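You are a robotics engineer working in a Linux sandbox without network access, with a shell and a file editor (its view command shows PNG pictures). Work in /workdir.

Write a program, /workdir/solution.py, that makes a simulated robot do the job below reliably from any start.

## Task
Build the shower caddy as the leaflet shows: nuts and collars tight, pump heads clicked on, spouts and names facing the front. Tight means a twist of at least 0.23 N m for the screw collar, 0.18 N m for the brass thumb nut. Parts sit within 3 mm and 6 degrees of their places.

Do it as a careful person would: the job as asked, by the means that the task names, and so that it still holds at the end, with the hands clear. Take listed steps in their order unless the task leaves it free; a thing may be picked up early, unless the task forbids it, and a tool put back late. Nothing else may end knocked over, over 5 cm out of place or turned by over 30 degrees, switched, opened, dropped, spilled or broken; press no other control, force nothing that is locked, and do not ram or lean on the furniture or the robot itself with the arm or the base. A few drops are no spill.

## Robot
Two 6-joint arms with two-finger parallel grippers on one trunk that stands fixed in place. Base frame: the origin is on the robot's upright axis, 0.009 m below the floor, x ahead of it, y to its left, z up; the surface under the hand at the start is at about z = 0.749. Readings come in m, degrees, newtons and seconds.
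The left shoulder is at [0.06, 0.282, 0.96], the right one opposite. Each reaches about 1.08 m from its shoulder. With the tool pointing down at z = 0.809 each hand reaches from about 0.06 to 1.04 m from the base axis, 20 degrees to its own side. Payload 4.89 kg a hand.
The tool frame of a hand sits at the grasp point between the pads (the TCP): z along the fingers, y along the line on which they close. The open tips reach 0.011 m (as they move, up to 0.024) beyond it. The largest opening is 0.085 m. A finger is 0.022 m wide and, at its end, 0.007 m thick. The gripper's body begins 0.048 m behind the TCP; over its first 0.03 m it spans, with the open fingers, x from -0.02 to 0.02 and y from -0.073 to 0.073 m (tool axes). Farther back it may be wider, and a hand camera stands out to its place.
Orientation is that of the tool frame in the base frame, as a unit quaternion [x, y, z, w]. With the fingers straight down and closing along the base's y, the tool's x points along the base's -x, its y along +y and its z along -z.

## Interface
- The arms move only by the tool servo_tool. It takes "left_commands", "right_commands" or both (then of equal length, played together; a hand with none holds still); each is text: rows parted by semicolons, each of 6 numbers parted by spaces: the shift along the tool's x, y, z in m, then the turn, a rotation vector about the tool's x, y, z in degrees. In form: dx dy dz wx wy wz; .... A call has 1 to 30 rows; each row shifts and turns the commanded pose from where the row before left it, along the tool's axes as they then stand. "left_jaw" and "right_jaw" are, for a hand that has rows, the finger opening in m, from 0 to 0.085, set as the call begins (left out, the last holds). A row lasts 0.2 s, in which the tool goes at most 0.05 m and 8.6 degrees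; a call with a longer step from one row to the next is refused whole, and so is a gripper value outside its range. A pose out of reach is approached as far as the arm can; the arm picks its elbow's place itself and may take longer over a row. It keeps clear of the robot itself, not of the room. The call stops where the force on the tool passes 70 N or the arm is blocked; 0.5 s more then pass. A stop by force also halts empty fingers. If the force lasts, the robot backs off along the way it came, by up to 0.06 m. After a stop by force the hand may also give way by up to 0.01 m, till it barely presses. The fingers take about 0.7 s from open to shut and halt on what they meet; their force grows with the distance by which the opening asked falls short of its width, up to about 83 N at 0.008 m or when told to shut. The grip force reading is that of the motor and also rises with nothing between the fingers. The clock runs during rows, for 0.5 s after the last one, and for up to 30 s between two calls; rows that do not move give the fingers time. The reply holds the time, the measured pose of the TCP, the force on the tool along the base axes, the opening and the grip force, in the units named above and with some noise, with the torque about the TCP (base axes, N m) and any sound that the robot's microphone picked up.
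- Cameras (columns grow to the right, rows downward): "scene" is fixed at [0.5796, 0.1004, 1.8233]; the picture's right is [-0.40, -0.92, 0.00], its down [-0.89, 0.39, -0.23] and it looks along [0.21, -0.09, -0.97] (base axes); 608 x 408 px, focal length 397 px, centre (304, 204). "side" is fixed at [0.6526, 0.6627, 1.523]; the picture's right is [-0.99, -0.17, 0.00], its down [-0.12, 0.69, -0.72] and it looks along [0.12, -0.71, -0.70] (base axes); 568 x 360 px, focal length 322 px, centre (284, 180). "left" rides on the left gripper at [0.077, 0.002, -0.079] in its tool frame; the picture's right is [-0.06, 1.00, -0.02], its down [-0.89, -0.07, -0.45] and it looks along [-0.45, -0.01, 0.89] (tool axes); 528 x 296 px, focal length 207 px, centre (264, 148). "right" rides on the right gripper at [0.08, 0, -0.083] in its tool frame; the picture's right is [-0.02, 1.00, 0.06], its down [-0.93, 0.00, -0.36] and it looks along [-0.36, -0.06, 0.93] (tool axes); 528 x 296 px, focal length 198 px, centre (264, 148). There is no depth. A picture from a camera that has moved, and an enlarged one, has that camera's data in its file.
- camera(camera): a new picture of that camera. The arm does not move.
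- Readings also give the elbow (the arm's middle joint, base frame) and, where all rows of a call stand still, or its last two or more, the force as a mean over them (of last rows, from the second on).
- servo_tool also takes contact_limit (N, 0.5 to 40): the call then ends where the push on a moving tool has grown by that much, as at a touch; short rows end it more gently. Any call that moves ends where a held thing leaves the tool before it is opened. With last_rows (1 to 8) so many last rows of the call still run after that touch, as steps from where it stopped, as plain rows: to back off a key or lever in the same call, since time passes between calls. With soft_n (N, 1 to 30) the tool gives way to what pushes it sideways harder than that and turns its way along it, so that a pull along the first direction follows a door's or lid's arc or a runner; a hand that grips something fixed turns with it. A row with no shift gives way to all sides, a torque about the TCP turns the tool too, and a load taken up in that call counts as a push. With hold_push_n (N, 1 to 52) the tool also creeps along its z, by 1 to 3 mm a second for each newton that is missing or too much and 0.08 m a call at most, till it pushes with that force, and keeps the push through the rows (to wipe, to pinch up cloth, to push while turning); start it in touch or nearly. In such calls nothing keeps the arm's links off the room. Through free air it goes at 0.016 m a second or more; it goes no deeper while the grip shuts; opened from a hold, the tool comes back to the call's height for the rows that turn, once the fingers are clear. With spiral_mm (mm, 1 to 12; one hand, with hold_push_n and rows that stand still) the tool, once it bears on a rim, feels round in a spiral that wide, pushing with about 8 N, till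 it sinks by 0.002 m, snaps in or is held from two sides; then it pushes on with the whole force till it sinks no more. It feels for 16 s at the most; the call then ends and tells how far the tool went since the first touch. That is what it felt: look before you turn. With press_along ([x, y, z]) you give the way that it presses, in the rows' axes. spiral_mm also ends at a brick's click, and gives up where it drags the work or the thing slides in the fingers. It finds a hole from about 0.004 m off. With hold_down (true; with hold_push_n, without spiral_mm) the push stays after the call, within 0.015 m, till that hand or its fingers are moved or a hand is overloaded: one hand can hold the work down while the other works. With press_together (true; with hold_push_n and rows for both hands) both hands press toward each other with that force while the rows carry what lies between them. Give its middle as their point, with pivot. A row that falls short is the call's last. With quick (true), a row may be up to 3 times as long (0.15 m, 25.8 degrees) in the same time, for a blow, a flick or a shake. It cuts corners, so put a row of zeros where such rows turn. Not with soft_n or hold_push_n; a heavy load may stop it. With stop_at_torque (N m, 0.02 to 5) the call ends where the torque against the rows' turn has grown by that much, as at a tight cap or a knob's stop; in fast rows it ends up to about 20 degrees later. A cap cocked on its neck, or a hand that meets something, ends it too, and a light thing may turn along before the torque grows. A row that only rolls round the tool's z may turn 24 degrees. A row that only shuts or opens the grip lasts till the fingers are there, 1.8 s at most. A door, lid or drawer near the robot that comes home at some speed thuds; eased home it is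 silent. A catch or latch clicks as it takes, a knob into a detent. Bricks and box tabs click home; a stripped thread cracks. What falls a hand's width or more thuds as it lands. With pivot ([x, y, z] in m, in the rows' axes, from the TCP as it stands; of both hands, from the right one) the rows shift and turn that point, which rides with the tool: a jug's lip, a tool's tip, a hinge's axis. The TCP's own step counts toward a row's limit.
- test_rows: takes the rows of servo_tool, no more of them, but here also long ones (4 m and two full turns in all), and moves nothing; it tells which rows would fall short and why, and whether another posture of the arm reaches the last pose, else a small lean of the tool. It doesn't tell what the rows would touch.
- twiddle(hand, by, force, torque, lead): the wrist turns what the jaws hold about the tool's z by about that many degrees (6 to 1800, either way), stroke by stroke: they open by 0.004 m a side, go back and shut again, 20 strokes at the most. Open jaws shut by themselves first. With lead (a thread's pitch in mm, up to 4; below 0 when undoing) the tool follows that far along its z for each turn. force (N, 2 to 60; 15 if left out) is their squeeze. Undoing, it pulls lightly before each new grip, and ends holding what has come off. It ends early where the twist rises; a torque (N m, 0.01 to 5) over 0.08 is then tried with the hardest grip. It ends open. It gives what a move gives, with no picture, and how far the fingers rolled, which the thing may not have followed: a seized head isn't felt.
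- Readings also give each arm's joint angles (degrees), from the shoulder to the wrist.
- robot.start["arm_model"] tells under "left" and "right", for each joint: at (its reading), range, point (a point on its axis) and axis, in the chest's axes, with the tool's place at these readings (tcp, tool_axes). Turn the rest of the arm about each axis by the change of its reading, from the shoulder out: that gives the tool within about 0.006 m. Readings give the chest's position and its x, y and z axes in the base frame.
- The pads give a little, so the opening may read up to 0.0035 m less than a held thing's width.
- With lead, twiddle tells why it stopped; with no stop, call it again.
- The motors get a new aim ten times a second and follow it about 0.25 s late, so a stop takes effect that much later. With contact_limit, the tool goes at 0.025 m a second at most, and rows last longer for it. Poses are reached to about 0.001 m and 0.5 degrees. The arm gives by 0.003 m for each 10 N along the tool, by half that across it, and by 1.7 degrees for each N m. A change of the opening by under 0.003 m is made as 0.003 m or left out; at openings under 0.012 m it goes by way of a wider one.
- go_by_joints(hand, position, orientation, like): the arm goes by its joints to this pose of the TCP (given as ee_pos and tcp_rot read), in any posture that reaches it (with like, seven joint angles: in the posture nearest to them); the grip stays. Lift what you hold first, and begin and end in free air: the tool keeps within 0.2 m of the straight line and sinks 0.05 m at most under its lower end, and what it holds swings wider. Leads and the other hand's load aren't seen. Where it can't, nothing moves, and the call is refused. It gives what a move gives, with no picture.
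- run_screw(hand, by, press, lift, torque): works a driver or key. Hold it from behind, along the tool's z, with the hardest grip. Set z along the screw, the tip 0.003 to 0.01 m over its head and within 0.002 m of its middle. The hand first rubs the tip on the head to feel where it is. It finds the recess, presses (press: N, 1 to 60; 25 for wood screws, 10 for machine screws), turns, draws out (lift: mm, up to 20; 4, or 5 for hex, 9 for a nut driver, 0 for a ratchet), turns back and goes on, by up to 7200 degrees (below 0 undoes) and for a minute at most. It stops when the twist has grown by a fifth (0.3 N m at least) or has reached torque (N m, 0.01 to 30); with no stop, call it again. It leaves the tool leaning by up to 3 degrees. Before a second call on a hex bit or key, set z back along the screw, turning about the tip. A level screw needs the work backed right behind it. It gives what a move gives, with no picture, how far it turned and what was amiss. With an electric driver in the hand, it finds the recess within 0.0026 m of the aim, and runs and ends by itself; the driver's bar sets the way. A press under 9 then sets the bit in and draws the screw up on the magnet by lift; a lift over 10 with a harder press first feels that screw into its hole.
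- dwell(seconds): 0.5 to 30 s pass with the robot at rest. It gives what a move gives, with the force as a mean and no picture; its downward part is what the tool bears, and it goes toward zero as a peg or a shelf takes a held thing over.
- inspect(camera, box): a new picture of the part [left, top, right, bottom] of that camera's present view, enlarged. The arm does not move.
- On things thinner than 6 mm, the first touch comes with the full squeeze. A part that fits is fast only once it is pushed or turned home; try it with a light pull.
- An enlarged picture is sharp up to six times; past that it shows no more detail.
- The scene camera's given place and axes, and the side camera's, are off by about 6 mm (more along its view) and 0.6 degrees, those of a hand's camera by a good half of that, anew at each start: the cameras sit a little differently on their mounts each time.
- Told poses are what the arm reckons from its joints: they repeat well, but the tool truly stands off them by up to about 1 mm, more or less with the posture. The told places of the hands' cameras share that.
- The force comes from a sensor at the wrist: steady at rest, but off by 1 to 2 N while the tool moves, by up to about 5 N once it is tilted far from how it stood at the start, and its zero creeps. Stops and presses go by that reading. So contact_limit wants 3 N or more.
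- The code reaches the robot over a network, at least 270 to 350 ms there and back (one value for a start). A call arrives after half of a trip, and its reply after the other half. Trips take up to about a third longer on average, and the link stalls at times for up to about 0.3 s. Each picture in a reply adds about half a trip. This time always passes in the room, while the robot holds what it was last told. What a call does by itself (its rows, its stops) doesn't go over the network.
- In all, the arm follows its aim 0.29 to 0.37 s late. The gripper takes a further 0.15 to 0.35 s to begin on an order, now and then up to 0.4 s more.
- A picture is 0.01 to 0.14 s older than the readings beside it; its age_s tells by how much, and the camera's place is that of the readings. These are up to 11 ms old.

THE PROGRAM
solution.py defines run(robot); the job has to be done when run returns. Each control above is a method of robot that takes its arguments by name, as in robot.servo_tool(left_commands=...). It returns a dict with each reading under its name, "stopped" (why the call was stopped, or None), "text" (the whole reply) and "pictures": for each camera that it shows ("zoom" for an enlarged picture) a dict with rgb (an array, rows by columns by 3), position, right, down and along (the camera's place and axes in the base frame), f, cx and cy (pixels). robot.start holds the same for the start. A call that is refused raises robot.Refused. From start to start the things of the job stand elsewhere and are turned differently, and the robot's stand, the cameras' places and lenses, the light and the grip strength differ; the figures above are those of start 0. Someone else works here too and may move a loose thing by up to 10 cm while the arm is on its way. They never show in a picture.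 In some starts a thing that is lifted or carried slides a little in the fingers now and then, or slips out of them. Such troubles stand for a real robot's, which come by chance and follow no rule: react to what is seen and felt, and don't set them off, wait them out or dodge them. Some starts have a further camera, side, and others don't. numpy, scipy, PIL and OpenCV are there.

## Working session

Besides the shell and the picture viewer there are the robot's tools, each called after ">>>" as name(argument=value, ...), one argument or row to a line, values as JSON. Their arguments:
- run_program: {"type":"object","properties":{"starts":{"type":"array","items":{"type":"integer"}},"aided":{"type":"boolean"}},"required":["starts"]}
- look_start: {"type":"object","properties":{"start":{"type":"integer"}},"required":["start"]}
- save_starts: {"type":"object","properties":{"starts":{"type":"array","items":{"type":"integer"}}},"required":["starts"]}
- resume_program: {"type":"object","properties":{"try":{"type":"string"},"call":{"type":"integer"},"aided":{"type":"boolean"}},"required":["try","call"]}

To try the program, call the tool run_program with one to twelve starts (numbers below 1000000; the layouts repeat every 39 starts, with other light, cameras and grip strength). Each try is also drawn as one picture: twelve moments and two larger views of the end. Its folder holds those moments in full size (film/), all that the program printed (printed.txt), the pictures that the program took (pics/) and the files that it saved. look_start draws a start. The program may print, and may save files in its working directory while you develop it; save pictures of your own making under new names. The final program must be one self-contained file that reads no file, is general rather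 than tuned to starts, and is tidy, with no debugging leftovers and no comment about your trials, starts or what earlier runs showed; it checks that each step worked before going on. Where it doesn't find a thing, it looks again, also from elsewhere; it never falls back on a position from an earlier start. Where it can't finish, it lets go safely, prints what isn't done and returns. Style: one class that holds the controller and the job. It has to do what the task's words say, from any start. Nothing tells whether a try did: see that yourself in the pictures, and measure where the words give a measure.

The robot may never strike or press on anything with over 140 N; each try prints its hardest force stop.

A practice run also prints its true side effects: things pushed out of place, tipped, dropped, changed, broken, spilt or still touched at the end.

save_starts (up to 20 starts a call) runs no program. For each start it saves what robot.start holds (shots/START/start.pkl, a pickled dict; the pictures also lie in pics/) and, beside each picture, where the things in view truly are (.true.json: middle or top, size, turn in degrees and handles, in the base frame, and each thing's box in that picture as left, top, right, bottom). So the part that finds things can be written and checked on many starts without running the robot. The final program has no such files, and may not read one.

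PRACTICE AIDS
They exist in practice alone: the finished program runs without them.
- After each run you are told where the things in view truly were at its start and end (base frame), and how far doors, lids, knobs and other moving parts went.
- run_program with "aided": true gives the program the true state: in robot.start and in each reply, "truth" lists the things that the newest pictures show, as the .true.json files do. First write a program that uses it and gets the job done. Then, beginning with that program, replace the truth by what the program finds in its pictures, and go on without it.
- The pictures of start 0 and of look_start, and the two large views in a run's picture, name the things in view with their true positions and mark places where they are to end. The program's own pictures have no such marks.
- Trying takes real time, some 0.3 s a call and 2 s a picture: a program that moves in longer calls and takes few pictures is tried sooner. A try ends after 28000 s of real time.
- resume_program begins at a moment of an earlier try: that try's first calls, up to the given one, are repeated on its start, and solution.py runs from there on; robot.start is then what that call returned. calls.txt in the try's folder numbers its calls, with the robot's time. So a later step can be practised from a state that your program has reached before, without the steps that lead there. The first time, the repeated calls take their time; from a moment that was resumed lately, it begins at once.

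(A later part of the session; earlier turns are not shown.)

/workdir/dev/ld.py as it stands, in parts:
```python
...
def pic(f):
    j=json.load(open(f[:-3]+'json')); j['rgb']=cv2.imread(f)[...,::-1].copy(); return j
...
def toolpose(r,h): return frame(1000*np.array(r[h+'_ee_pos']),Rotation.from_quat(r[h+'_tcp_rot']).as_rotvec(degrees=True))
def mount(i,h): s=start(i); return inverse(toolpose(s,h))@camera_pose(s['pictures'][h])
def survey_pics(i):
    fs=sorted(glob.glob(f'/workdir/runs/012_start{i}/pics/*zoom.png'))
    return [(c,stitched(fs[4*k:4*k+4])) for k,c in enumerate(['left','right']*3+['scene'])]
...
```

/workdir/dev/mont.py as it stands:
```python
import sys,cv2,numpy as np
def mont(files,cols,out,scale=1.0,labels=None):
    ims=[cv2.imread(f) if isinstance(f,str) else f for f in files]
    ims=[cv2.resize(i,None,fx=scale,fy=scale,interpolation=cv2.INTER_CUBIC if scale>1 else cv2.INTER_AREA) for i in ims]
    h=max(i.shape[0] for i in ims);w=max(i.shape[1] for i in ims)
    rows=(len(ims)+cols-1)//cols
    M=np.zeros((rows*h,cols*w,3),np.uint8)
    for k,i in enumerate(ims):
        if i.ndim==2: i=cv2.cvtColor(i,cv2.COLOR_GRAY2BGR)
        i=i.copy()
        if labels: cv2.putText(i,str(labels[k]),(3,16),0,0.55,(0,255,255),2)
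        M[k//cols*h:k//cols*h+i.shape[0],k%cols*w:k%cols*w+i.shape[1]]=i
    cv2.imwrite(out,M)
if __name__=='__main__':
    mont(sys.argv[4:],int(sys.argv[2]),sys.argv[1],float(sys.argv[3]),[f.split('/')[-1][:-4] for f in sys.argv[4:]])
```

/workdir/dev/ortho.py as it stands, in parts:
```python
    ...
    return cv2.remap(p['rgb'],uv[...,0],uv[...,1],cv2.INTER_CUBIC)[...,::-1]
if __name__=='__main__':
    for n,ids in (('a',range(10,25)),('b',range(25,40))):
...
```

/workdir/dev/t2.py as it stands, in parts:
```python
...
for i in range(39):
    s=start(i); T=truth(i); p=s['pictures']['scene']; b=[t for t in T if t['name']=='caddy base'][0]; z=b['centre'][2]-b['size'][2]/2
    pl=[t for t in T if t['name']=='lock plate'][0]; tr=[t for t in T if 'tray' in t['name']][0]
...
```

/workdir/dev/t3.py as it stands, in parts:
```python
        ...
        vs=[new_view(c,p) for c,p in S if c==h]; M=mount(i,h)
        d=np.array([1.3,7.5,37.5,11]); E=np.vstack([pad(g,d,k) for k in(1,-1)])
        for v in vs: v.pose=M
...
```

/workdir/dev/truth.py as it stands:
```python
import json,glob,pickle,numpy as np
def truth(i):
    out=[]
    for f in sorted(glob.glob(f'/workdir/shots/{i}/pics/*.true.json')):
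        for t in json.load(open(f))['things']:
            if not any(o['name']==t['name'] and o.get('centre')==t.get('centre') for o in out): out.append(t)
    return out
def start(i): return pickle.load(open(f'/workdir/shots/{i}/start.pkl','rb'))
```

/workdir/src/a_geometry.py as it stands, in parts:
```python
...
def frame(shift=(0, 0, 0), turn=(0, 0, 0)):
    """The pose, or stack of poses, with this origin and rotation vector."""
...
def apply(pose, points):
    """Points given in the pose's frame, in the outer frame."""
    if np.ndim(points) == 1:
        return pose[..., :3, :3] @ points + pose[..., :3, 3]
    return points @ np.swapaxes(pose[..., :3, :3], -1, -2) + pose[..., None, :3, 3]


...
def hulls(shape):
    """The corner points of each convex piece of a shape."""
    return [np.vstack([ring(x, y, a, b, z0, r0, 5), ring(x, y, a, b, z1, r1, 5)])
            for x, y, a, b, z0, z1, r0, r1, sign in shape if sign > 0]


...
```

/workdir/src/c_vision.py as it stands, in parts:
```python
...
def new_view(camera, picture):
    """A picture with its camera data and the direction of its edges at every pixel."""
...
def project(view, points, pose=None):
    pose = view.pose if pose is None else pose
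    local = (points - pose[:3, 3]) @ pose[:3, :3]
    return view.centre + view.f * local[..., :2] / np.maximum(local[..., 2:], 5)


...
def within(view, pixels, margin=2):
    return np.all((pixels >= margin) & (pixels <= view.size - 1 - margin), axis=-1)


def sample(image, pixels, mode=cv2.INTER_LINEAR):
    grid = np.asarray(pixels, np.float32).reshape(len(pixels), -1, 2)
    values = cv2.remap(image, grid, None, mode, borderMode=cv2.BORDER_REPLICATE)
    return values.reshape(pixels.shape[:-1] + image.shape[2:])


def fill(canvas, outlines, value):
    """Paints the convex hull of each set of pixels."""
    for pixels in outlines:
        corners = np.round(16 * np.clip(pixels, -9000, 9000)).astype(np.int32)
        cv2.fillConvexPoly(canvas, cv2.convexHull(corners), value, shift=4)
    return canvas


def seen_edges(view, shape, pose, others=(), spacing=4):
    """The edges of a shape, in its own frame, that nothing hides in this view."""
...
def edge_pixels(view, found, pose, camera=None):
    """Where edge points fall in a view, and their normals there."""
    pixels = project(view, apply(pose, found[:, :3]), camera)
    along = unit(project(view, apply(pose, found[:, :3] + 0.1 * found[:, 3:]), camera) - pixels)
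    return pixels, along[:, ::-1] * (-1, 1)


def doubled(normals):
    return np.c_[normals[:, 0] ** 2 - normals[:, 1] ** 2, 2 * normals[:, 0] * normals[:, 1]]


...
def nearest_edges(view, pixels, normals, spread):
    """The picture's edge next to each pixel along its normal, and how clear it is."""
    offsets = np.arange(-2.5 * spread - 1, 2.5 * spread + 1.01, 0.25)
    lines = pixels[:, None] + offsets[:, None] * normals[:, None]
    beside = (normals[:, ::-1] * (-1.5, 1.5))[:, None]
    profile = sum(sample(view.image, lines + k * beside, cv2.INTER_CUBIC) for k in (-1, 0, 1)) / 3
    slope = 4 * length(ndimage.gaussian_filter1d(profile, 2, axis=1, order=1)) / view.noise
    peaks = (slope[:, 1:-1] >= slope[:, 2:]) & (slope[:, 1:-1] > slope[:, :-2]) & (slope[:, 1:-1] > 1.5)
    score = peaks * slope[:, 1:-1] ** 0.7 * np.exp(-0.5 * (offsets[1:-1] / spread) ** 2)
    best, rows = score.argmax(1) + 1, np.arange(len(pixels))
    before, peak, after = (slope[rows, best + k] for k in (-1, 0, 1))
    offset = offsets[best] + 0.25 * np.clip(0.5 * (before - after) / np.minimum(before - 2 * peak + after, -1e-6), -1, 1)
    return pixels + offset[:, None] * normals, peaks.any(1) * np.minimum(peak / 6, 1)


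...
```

View /workdir/view/a.png

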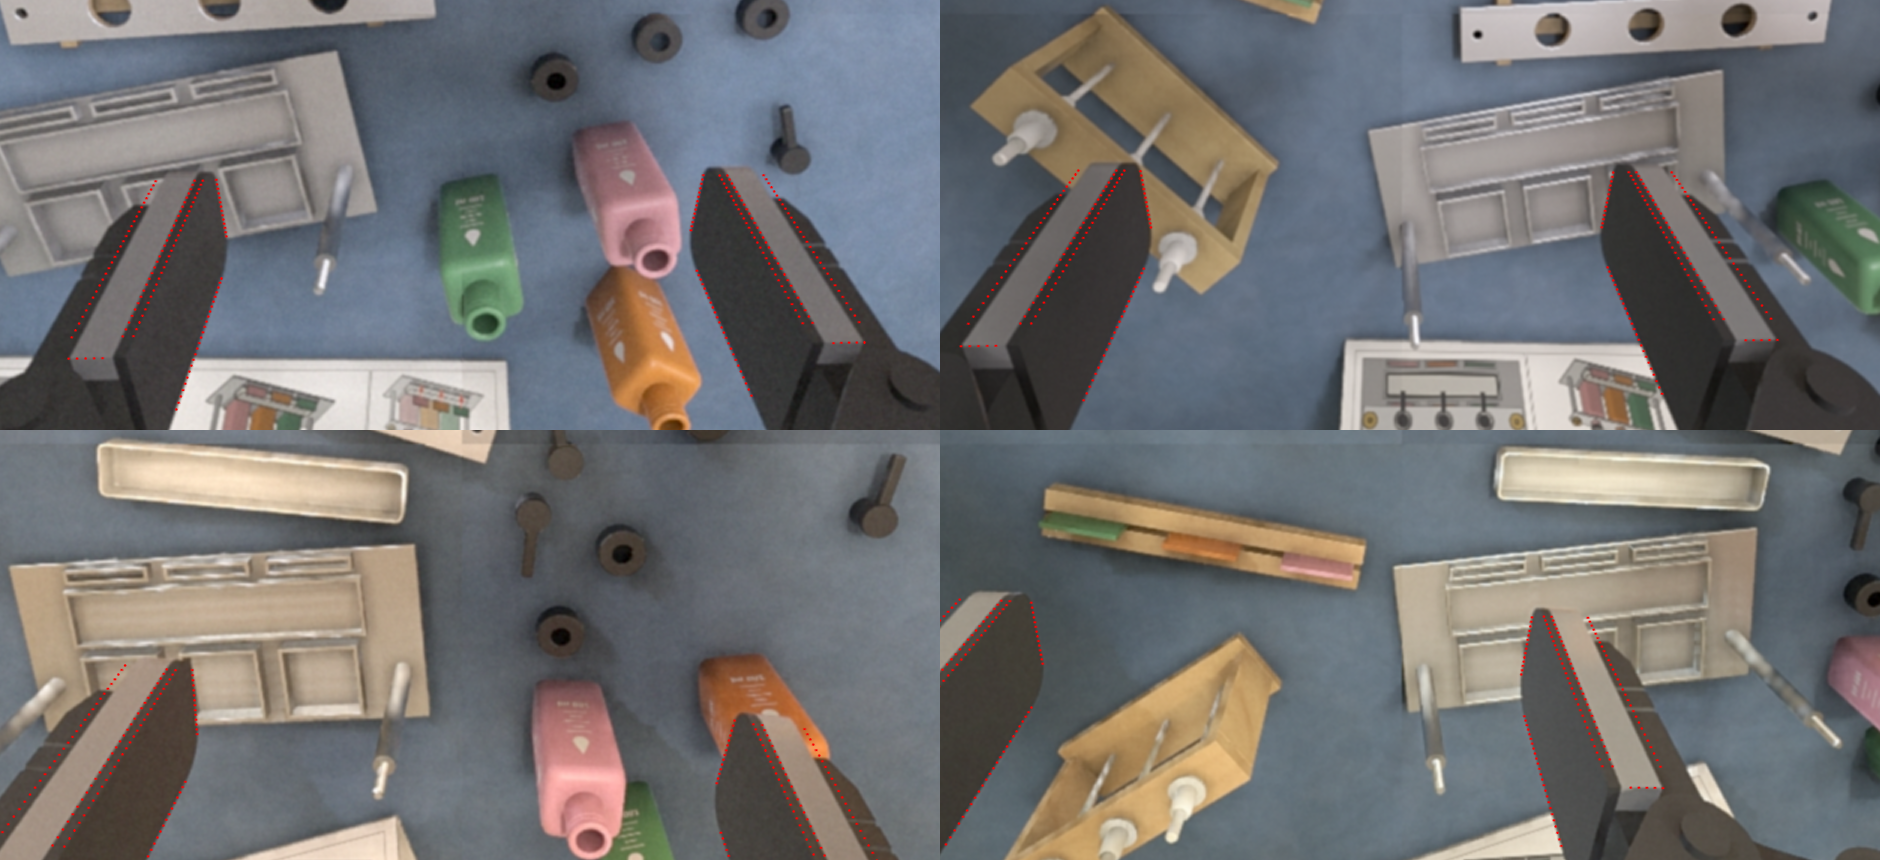

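```bash
cd /workdir; sed -i 's/d=np.array(\[1.3,7.5,37.5,11\])/d=np.array([1.7,7.05,37.5,11])/' dev/t3.py; python3 dev/t3.py | cut -c1-150; cat > dev/t4.py <<'E'
from ld import *
KM={'base':'base','tray':'tray','bottle':'bottle','lock':'plate','dip':'pump','collar':'collar','head':'head','name':'name'}
def true_things(i,T=None):
    T=T or truth(i); b=[t for t in T if t['name']=='caddy base'][0]; s=max(b['size'])/.284; z=1000*b['centre'][2]-65*s; out=[]
    for t in T:
        k=[v for a,v in KM.items() if a in t['name']][0]; sh=np.array(SHAPES[k],float); sh[:,:8]*=s
        P=frame(1000*np.array(t['centre']),[0,0,t['yaw']])@frame([0,16*s*(k=='head'),-sh[:,5].max()/2]); out.append((k,t['name'].split()[0],sh,P))
    return out,s,z
def tones(rgb):
    L=np.log(cv2.GaussianBlur(rgb.astype('f4'),(0,0),.8)+4)
    return np.dstack([L[...,0]-L[...,2],L[...,1]-(L[...,0]+L[...,2])/2,L.mean(2)])
if __name__=='__main__':
    data={}; tabs=[]
    jobs=[(i,'scene',start(i)['pictures']['scene']) for i in range(40)]+[(i,c,p) for i in range(1,7) for c,p in survey_pics(i)]
    for i,c,p in jobs:
        v=new_view(c,p); TT,s,z=true_things(i); F=tones(p['rgb'])
        g=np.stack(np.meshgrid(np.arange(680,1050,8),np.arange(-450,450,8),z),-1).reshape(-1,3); u=project(v,g); u=u[within(v,u)]
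        f=sample(F,u); ref=np.median(f[f[:,0]<np.median(f[:,0])+.05],0); tabs.append(ref); data.setdefault('table',[]).append((f-ref)[f[:,0]<ref[0]+.25][::12])
        for k,col,sh,P in TT:
            if k in('pump','name') and c=='scene': continue
            E=seen_edges(v,sh,P,spacing=2)
            if len(E)<15: continue
            px,n=edge_pixels(v,E,P); D=doubled(n); S=np.stack(np.meshgrid(*[np.arange(-10,11)]*2),-1).reshape(-1,1,2)
            sc=(sample(v.grain,px+S)*D).sum(-1).mean(-1)
            if sc.max()<.42: continue
            m=fill(np.zeros(F.shape[:2],'u1'),[project(v,apply(P,h))+S[sc.argmax()] for h in hulls(sh)],1); m=cv2.erode(m,np.ones((3,3)))
            f=F[m>0]-ref
            if len(f): data.setdefault(col if k in('bottle','name') else k,[]).append(f[np.random.randint(len(f),size=60)])
    tabs=np.array(tabs); print('table',tabs.min(0),np.median(tabs,0),tabs.max(0))
    cols=dict(table=(255,100,0),base=(160,160,160),tray=(255,255,255),plate=(200,200,120),pump=(200,255,255),collar=(0,0,255),head=(0,0,170),green=(0,200,0),orange=(0,140,255),pink=(255,100,255))
    im=np.zeros((900,1600,3),'u1')
    for k,d in data.items():
        d=np.vstack(d); print(k,np.percentile(d,[3,50,97],axis=0).T.round(2).tolist())
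        for f in d[np.random.randint(len(d),size=3000)]:
            for y in (250-f[1]*250,720-f[2]*100): cv2.circle(im,(int(200+f[0]*350),int(y)),0,cols[k],1)
    for x in range(4): cv2.line(im,(200+350*x,0),(200+350*x,900),(60,60,60))
    for y in (0,125,250,375,620,720,820): cv2.line(im,(0,y),(1600,y),(60,60,60))
    cv2.imwrite('view/a.png',im)
E
time python3 dev/t4.py
```

```text
1 l [ 1.68 -1.85 -3.37] [-0.21  0.09 -0.47] [0.79 0.81 0.87] [-0.02 -0.36 -2.53  1.7   0.11  0.36  0.08  1.03  0.35 -0.3  -0.41 -0.89] 1.52
1 r [-4.91 -1.64  0.97] [ 0.14  0.1  -0.54] [0.86 0.86 0.83] [ 0.01 -0.26 -2.38  1.55  0.06  0.63  0.16  1.05  0.28 -0.26 -0.34 -0.62] 0.85
2 l [-1.37 -1.79  4.59] [-0.08 -0.08 -0.53] [0.73 0.78 0.73] [ 0.11 -0.51   nan  1.21  0.02  0.66  0.2   1.42  0.15 -0.12  0.19 -0.55] 1.49
2 r [-3.3   5.55  0.27] [-0.14  0.35  0.3 ] [0.86 0.83 0.9 ] [-0.11 -1.04 -0.12  0.46  0.29  0.63  0.23  0.92  0.21 -0.64 -0.02 -0.28] 1.06
3 l [-1.24 -3.26 -4.69] [ 0.19  0.16 -0.46] [0.9  0.92 0.9 ] [-0.04 -0.5  -1.68  1.11  0.1   0.5   0.35  1.32  0.15 -0.12 -0.03 -0.29] 0.91
3 r [-2.36  0.05  1.91] [-0.15  0.2   0.05] [0.91 0.87 0.75] [-0.32 -1.47 -0.03  0.18 -0.01  0.13  0.3   1.43 -0.   -0.2  -0.02 -0.1 ] 0.83
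4 l [-0.16 -1.42 -3.05] [-0.29  0.1   0.08] [0.83 0.81 0.89] [-0.4  -1.44  0.08  0.22  0.07  0.    0.38  1.48  0.13 -0.22 -0.06 -0.03] 1.46
4 r [-2.02 -0.8   2.86] [0.28 0.19 0.13] [0.85 0.81 0.79] [-0.21 -1.28 -0.03  0.39  0.05  0.27  0.19  1.36  0.12 -0.29 -0.16 -0.32] 1.78
5 l [-1.21  2.49  1.33] [0.1  0.16 0.02] [0.84 0.78 0.83] [ 0.01 -0.3  -2.3   1.11  0.01  0.45 -0.04  0.26  2.15 -1.15 -0.05 -0.77] 1.15
5 r [-0.75  0.7  -2.  ] [ 0.32  0.14 -0.27] [0.92 0.93 0.9 ] [-0.32 -1.39  0.03  0.13  0.01  0.09  0.31  1.45 -0.06 -0.16 -0.04 -0.1 ] 0.71
6 l [ 3.95 -1.1  -8.75] [-0.22  0.28  0.1 ] [0.84 0.84 0.8 ] [-0.13 -0.15 -1.93  1.03  0.11  0.48  0.07  0.07  2.14 -1.26 -0.09 -0.95] 1.41
6 r [ 0.79  1.1  -5.79] [0.03 0.26 0.08] [0.84 0.82 0.85] [-0.22 -1.09 -0.29  0.56  0.09  0.56  0.17  0.88  0.22 -0.57 -0.09 -0.52] 1.67
[-0.14 -0.82 -1.02  0.8   0.08  0.4   0.2   1.06  0.49 -0.44 -0.09 -0.45]
table [-0.42 -0.06  4.3 ] [-0.24  0.01  4.59] [-0.1   0.11  5.11]
table [[-0.04, 0.0, 0.18], [-0.02, -0.0, 0.02], [-0.4, -0.0, 0.25]]
base [[0.25, 0.38, 0.49], [-0.06, -0.01, 0.06], [-0.53, 0.3, 0.62]]
green [[0.07, 0.33, 0.88], [-0.01, 0.3, 0.48], [-0.85, -0.07, 0.4]]
orange [[0.47, 1.27, 2.02], [-0.13, 0.03, 0.28], [-0.9, 0.01, 0.45]]
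pink [[0.33, 0.59, 0.88], [-0.32, -0.18, 0.02], [-0.68, 0.27, 0.71]]
plate [[0.12, 0.37, 0.67], [-0.07, -0.0, 0.06], [-0.77, 0.54, 0.91]]
tray [[0.2, 0.35, 0.45], [-0.06, 0.0, 0.05], [-0.25, 0.63, 0.9]]
collar [[0.04, 0.3, 0.47], [-0.08, -0.02, 0.03], [-1.77, -0.6, -0.1]]
head [[0.04, 0.29, 0.43], [-0.08, -0.01, 0.03], [-1.34, -0.46, -0.11]]
pump [[0.28, 0.43, 0.99], [-0.05, 0.01, 0.09], [-0.13, 0.35, 0.79]]
real	0m11.102s
user	0m11.211s
sys	0m0.375s
```

View /workdir/view/a.png

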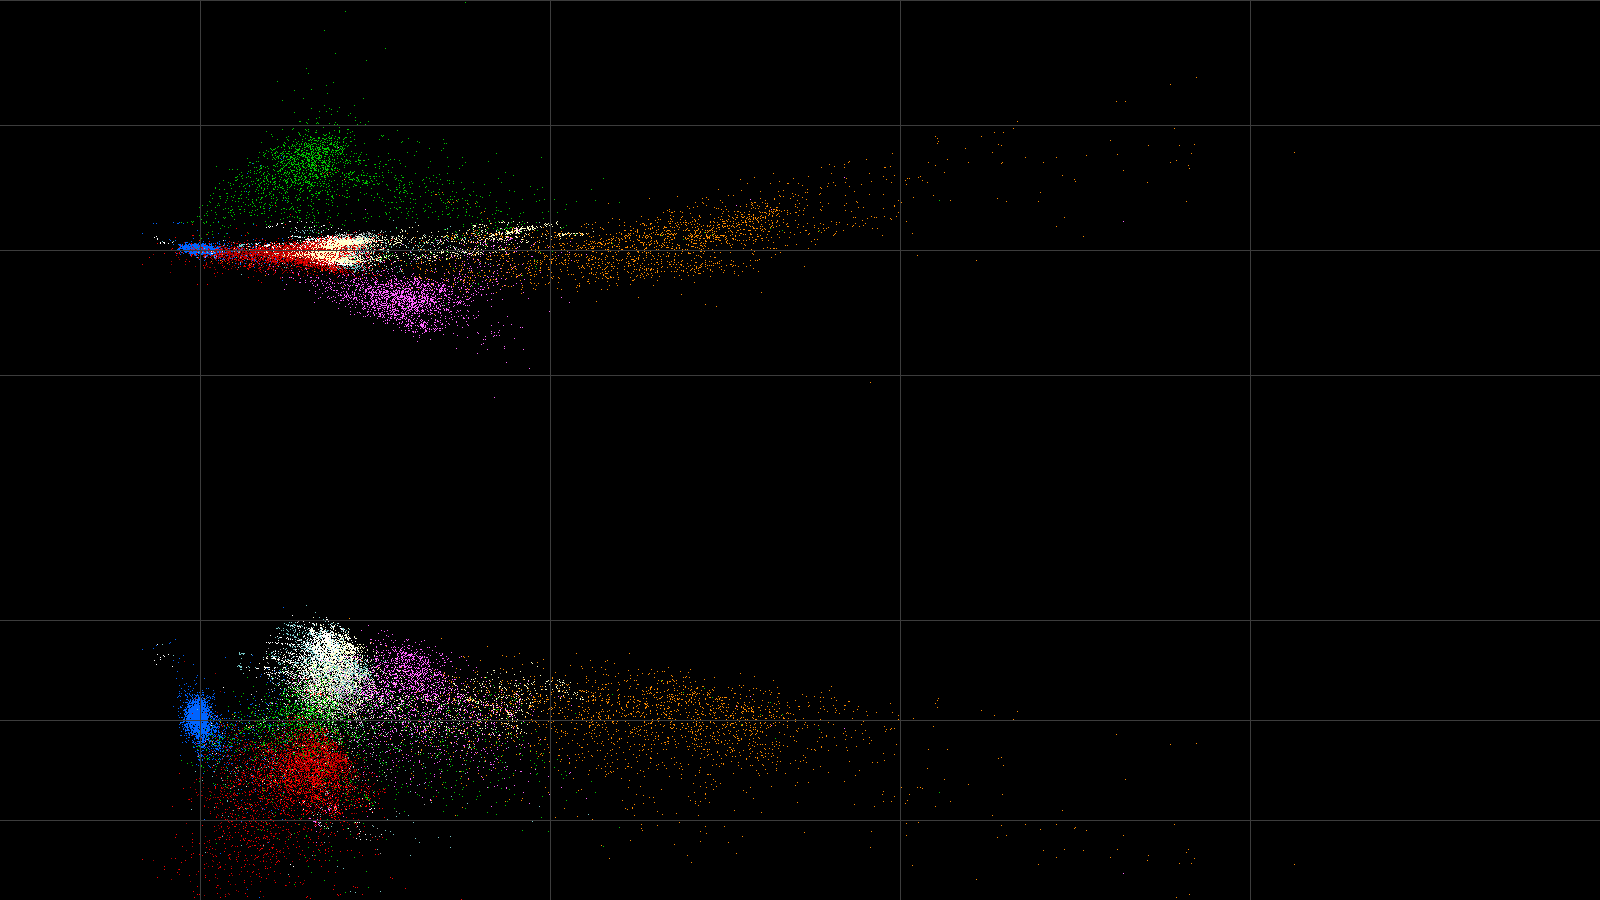

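```bash
cd /workdir; sed -i 's/d=np.array(\[1.7,7.05,37.5,11\])/d=np.array([1.6,6.65,37.5,11])/' dev/t3.py
python3 - <<'E'
s=open('/workdir/src/c_vision.py').read()
s=s.replace("peaks = (slope[:, 1:-1] >= slope[:, 2:]) & (slope[:, 1:-1] > slope[:, :-2]) & (slope[:, 1:-1] > 1.5)","peaks = ((slope == ndimage.maximum_filter1d(slope, 15, axis=1)) & (slope > 1.5))[:, 1:-1]")
open('/workdir/src/c_vision.py','w').write(s)
E
python3 dev/t3.py | cut -c1-150; cat > dev/t5.py <<'E'
from t4 import *
for run in ('005_start0','006_start0','012_start2','012_start4'):
  out={}
  for f in sorted(glob.glob(f'runs/{run}/pics/*.png')):
    p=pic(f); F=tones(p['rgb']).reshape(-1,3); lo=np.percentile(F[:,0],8); r=np.median(F[F[:,0]<lo+.06],0)
    c='scene' if p['position'][2]>1.4 else 'L' if p['position'][1]>0 else 'R'
    out.setdefault((c,f.split('_')[-1][:-4]),[]).append('%.2f/%.2f/%.1f'%tuple(r))
  for k,v in out.items(): print(run,k,' '.join(v[:12]))
E
python3 dev/t5.py
```

```text
1 l [ 1.27 -0.32 -3.65] [-0.    0.26  0.24] [0.82 0.83 0.89] [-0.41  0.01 -0.27  0.48  0.19 -0.25  0.44 -0.14  0.46 -0.6  -0.22 -0.  ] 1.52
1 r [-5.29 -0.72  0.82] [ 0.27  0.22 -0.06] [0.88 0.88 0.85] [-0.41  0.15 -0.32  0.6   0.13 -0.1   0.34 -0.11  0.05 -0.31 -0.19 -0.02] 0.85
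2 l [-1.51 -1.    4.64] [ 0.02 -0.12 -0.13] [0.75 0.79 0.75] [-0.26  0.19   nan  0.48  0.03 -0.05  0.23 -0.03  0.18 -0.25  0.19  0.05] 1.49
2 r [-3.25  5.19  0.48] [-0.23  0.22  0.17] [0.87 0.85 0.91] [-0.22  0.1  -0.13  0.21  0.16  0.12  0.26 -0.06  0.03 -0.23  0.    0.08] 1.06
3 l [-1.38 -2.47 -4.72] [ 0.31  0.16 -0.07] [0.92 0.92 0.91] [-0.31  0.09 -0.23  0.29  0.16 -0.07  0.3  -0.02  0.22 -0.31 -0.06  0.08] 0.91
3 r [-2.15  0.01  2.14] [-0.16  0.01  0.03] [0.93 0.89 0.78] [-0.03 -0.1  -0.12  0.12  0.07  0.07  0.02  0.09  0.05 -0.12 -0.05 -0.06] 0.83
4 l [ 0.   -1.44 -2.88] [-0.29 -0.04  0.06] [0.86 0.85 0.91] [ 0.   -0.06 -0.01  0.21  0.14 -0.06  0.    0.1   0.16 -0.16 -0.09  0.  ] 1.46
4 r [-1.89 -0.66  3.1 ] [0.32 0.02 0.18] [0.86 0.83 0.81] [-0.04 -0.03 -0.02  0.18  0.06  0.06  0.05  0.06  0.09 -0.14 -0.15 -0.05] 1.78
5 l [-1.83  2.38  1.06] [ 0.06  0.33 -0.  ] [0.86 0.81 0.86] [-0.75  0.07 -0.2   0.33  0.06 -0.18  0.52 -0.16  0.35 -0.5  -0.12  0.14] 1.15
5 r [-0.57  0.7  -1.81] [ 0.32 -0.02 -0.27] [0.94 0.95 0.92] [-0.   -0.09 -0.03  0.06  0.08  0.04 -0.04  0.08  0.02 -0.1  -0.08 -0.04] 0.71
6 l [ 3.26 -0.99 -9.05] [-0.15  0.45  0.07] [0.87 0.87 0.82] [-0.66  0.13 -0.31  0.5   0.18 -0.34  0.73 -0.05  0.52 -0.43 -0.17  0.02] 1.41
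6 r [ 0.97  0.98 -5.42] [-0.   -0.    0.04] [0.86 0.84 0.87] [-0.28  0.09 -0.21  0.24  0.1   0.08  0.23 -0.14  0.18 -0.27 -0.08 -0.14] 1.67
[-0.28  0.05 -0.17  0.31  0.11 -0.06  0.26 -0.03  0.19 -0.28 -0.09  0.  ]
005_start0 ('L', 'left') -0.18/0.04/4.8
005_start0 ('R', 'right') -0.12/-0.04/4.8
005_start0 ('scene', 'scene') -0.17/0.05/4.6
005_start0 ('scene', 'side') -0.19/0.03/4.8
005_start0 ('scene', 'zoom') -0.16/0.04/4.6 -0.15/0.04/4.6 -0.14/0.03/4.7 -0.17/0.05/4.6 -0.17/0.05/4.5
005_start0 ('R', 'zoom') -0.12/0.03/4.6 -0.11/0.03/4.6 -0.11/0.03/4.6 -0.09/0.02/4.7 -0.10/0.03/4.7 -0.10/0.03/4.6 -0.10/0.03/4.5 -0.10/0.03/4.7 -0.11/0.03/4.6 -0.10/0.03/4.7 -0.11/0.03/4.6 -0.12/0.03/4.5
005_start0 ('L', 'zoom') -0.13/0.04/4.5 -0.13/0.04/4.5 -0.13/0.04/4.5 -0.13/0.04/4.6 -0.12/0.05/4.4 0.15/0.01/5.1 -0.13/0.04/4.6 -0.13/0.04/4.6 -0.12/0.04/4.6 0.24/0.13/4.8 -0.13/0.05/4.7 -0.13/0.05/4.7
006_start0 ('L', 'left') -0.18/0.04/4.8
006_start0 ('R', 'right') -0.12/-0.04/4.8
006_start0 ('scene', 'scene') -0.17/0.05/4.6
006_start0 ('scene', 'side') -0.19/0.03/4.8
006_start0 ('scene', 'zoom') -0.17/0.04/4.8 -0.17/0.04/4.8
006_start0 ('R', 'zoom') -0.10/0.03/4.4 -0.12/0.05/4.6 -0.09/0.03/4.7 -0.12/0.04/4.7 -0.10/0.04/4.3 -0.10/0.04/4.2
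006_start0 ('L', 'zoom') -0.11/0.05/4.5 -0.10/0.04/4.3
012_start2 ('L', 'left') -0.26/0.06/4.6
012_start2 ('R', 'right') -0.31/0.06/4.5
012_start2 ('scene', 'scene') -0.15/0.03/4.5 -0.15/0.02/4.5
012_start2 ('scene', 'side') -0.19/-0.04/4.3
012_start2 ('L', 'zoom') -0.15/0.00/4.7 -0.12/0.00/4.6 -0.13/0.00/4.6 -0.14/0.00/4.7 -0.10/-0.00/4.7 -0.14/-0.00/4.5 -0.12/0.00/4.6 -0.10/0.01/4.5 0.23/0.02/4.4 -0.15/0.00/4.6 -0.14/0.00/4.6 -0.16/-0.00/4.6
012_start2 ('R', 'zoom') -0.22/0.03/4.6 -0.21/0.02/4.6 -0.22/0.03/4.5 -0.22/0.02/4.6 -0.18/0.04/4.5 -0.19/0.03/4.7 -0.19/0.04/4.5 -0.20/0.02/4.6 0.29/0.16/4.8 0.14/0.05/4.2 -0.20/0.04/4.5 -0.23/0.02/4.6
012_start2 ('scene', 'zoom') -0.15/0.03/4.6 -0.14/0.03/4.5 -0.16/0.02/4.8 -0.16/0.02/4.6
012_start4 ('L', 'left') -0.26/0.02/4.6
012_start4 ('R', 'right') -0.26/-0.03/4.5
012_start4 ('scene', 'scene') -0.24/-0.03/4.4 -0.24/-0.03/4.4
012_start4 ('scene', 'side') -0.09/0.03/4.3
012_start4 ('L', 'zoom') -0.29/-0.04/4.7 -0.33/-0.04/4.7 -0.30/-0.04/4.4 -0.34/-0.04/4.7 -0.27/-0.04/4.9 -0.33/-0.04/4.7 -0.29/-0.04/4.6 -0.32/-0.03/4.4 0.03/-0.02/4.3 -0.01/0.10/4.6 -0.32/-0.04/4.6 -0.33/-0.04/4.8
012_start4 ('R', 'zoom') -0.25/-0.02/4.3 -0.26/-0.03/4.7 -0.23/-0.01/4.2 -0.27/-0.02/4.5 -0.22/-0.01/4.3 -0.24/-0.02/4.4 -0.24/-0.01/4.2 -0.24/-0.03/4.5 -0.24/-0.01/4.3 0.04/-0.01/4.3 -0.24/-0.01/4.1 -0.27/-0.03/4.5
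012_start4 ('scene', 'zoom') -0.26/-0.04/4.7 -0.23/-0.03/4.2 -0.25/-0.04/4.7 -0.22/-0.03/4.2
```

```bash
cd /workdir; cp src/c_vision.py /tmp/c.py; for g in 1.0 1.5 2.2; do sed "s|np.sqrt(255 \* picture\[\"rgb\"\].astype(np.float32))|128*(picture['rgb'].astype(np.float32)/128)**$g|" /tmp/c.py > src/c_vision.py; echo g=$g; python3 dev/t3.py | cut -c1-150 | sed -n '1p;3p;9,13p'; done; cp /tmp/c.py src/c_vision.py
```

```text
g=1.0
1 l [ 1.37 -0.41 -3.6 ] [-0.02  0.19  0.21] [0.79 0.81 0.86] [-0.29 -0.02 -0.24  0.39  0.16 -0.25  0.27 -0.08  0.42 -0.5  -0.21 -0.04] 1.91
2 l [-1.49 -0.92  4.64] [ 0.03 -0.13 -0.1 ] [0.72 0.77 0.73] [-0.18  0.1    nan  0.41  0.04 -0.04  0.16  0.03  0.17 -0.23  0.24  0.04] 1.79
5 l [-1.74  2.42  1.05] [0.07 0.29 0.01] [0.85 0.78 0.84] [-0.5   0.06 -0.2   0.32  0.07 -0.2   0.29 -0.16  0.3  -0.45 -0.12  0.02] 1.38
5 r [-0.57  0.74 -1.81] [ 0.33 -0.02 -0.25] [0.94 0.94 0.91] [-0.03 -0.07 -0.04  0.06  0.07  0.04 -0.01  0.06  0.02 -0.13 -0.09 -0.04] 0.8
6 l [ 3.39 -1.03 -9.07] [-0.16  0.38  0.06] [0.85 0.86 0.8 ] [-0.46  0.13 -0.25  0.4   0.16 -0.22  0.5  -0.08  0.41 -0.36 -0.18 -2.9 ] 1.99
6 r [ 1.01  0.97 -5.42] [-0.01 -0.02  0.04] [0.82 0.81 0.84] [-0.21  0.04 -0.18  0.2   0.09  0.11  0.15 -0.09  0.15 -0.23 -0.06 -0.18] 2.08
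[-0.2   0.02 -0.15  0.26  0.11 -0.04  0.18 -0.01  0.18 -0.25 -0.07 -0.26]
g=1.5
1 l [ 1.47 -0.48 -3.55] [-0.04  0.12  0.18] [0.76 0.78 0.81] [-0.19 -0.04 -0.21  0.31  0.14 -0.35  0.15 -0.03  0.38 -0.37 -0.2  -0.22] 2.55
2 l [-1.46 -0.87  4.65] [ 0.04 -0.15 -0.07] [0.69 0.75 0.7 ] [-0.11  0.03   nan  0.35  0.03 -0.    0.09  0.09  0.17 -0.18  0.29  0.05] 2.31
5 l [-1.62  2.53  1.09] [0.11 0.21 0.04] [0.83 0.75 0.81] [-0.27  0.02 -0.22  0.25  0.08   nan  0.16 -0.09  0.29 -0.39 -0.11 -0.01] 1.8
5 r [-0.57  0.74 -1.81] [ 0.33 -0.02 -0.25] [0.92 0.92 0.89] [-0.05 -0.05 -0.07  0.08  0.07  0.03  0.01  0.04  0.   -0.14 -0.09 -0.03] 0.99
6 l [ 3.52 -1.09 -9.07] [-0.17  0.31  0.04] [0.83 0.84 0.78] [-0.27  0.09 -0.19  0.28  0.14 -0.11  0.3  -0.06  0.34 -0.29 -0.16 -2.94] 3.06
6 r [ 1.04  0.95 -5.42] [-0.01 -0.04  0.03] [0.78 0.78 0.8 ] [-0.14 -0.   -0.16  0.16  0.07  0.07  0.08 -0.06  0.11 -0.18 -0.04 -0.19] 2.77
[-0.13 -0.   -0.13  0.22  0.1  -0.02  0.11  0.01  0.16 -0.21 -0.07 -0.28]
g=2.2
1 l [ 1.56 -0.51 -3.5 ] [-0.05  0.06  0.17] [0.72 0.75 0.73] [-0.09 -0.1  -0.11  0.19  0.09   nan  0.02  0.05  0.29 -0.24 -0.17   nan] 3.35
2 l [-1.45 -0.8   4.63] [ 0.05 -0.16 -0.04] [0.65 0.72 0.66] [-0.02 -0.05   nan  0.28  0.02  0.03  0.02  0.15  0.14 -0.14  0.38  0.17] 2.87
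5 l [-1.5   2.53  1.13] [0.12 0.12 0.03] [0.8  0.72 0.77] [-0.09 -0.08 -0.15  0.17  0.06   nan  0.01  0.02  0.19 -0.26 -0.13 -0.08] 2.29
5 r [-0.58  0.75 -1.82] [ 0.33 -0.01 -0.25] [0.88 0.85 0.85] [-0.06 -0.04 -0.11  0.11  0.08  0.04  0.02  0.03 -0.01 -0.16 -0.09 -0.03] 1.17
6 l [ 3.67 -1.19 -9.03] [-0.2   0.21  0.  ] [0.8  0.8  0.75] [-0.1  -0.02 -0.14  0.11  0.08  0.02  0.08  0.01  0.23 -0.15 -0.12 -2.95] 5.06
6 r [ 1.09  0.93 -5.42] [-0.02 -0.07  0.02] [0.71 0.73 0.74] [-0.06 -0.05 -0.12  0.12  0.06  0.04 -0.02 -0.03  0.06 -0.13 -0.03 -0.24] 3.58
[-0.06 -0.06 -0.1   0.16  0.07  0.02  0.03  0.06  0.12 -0.16 -0.05 -0.32]
```

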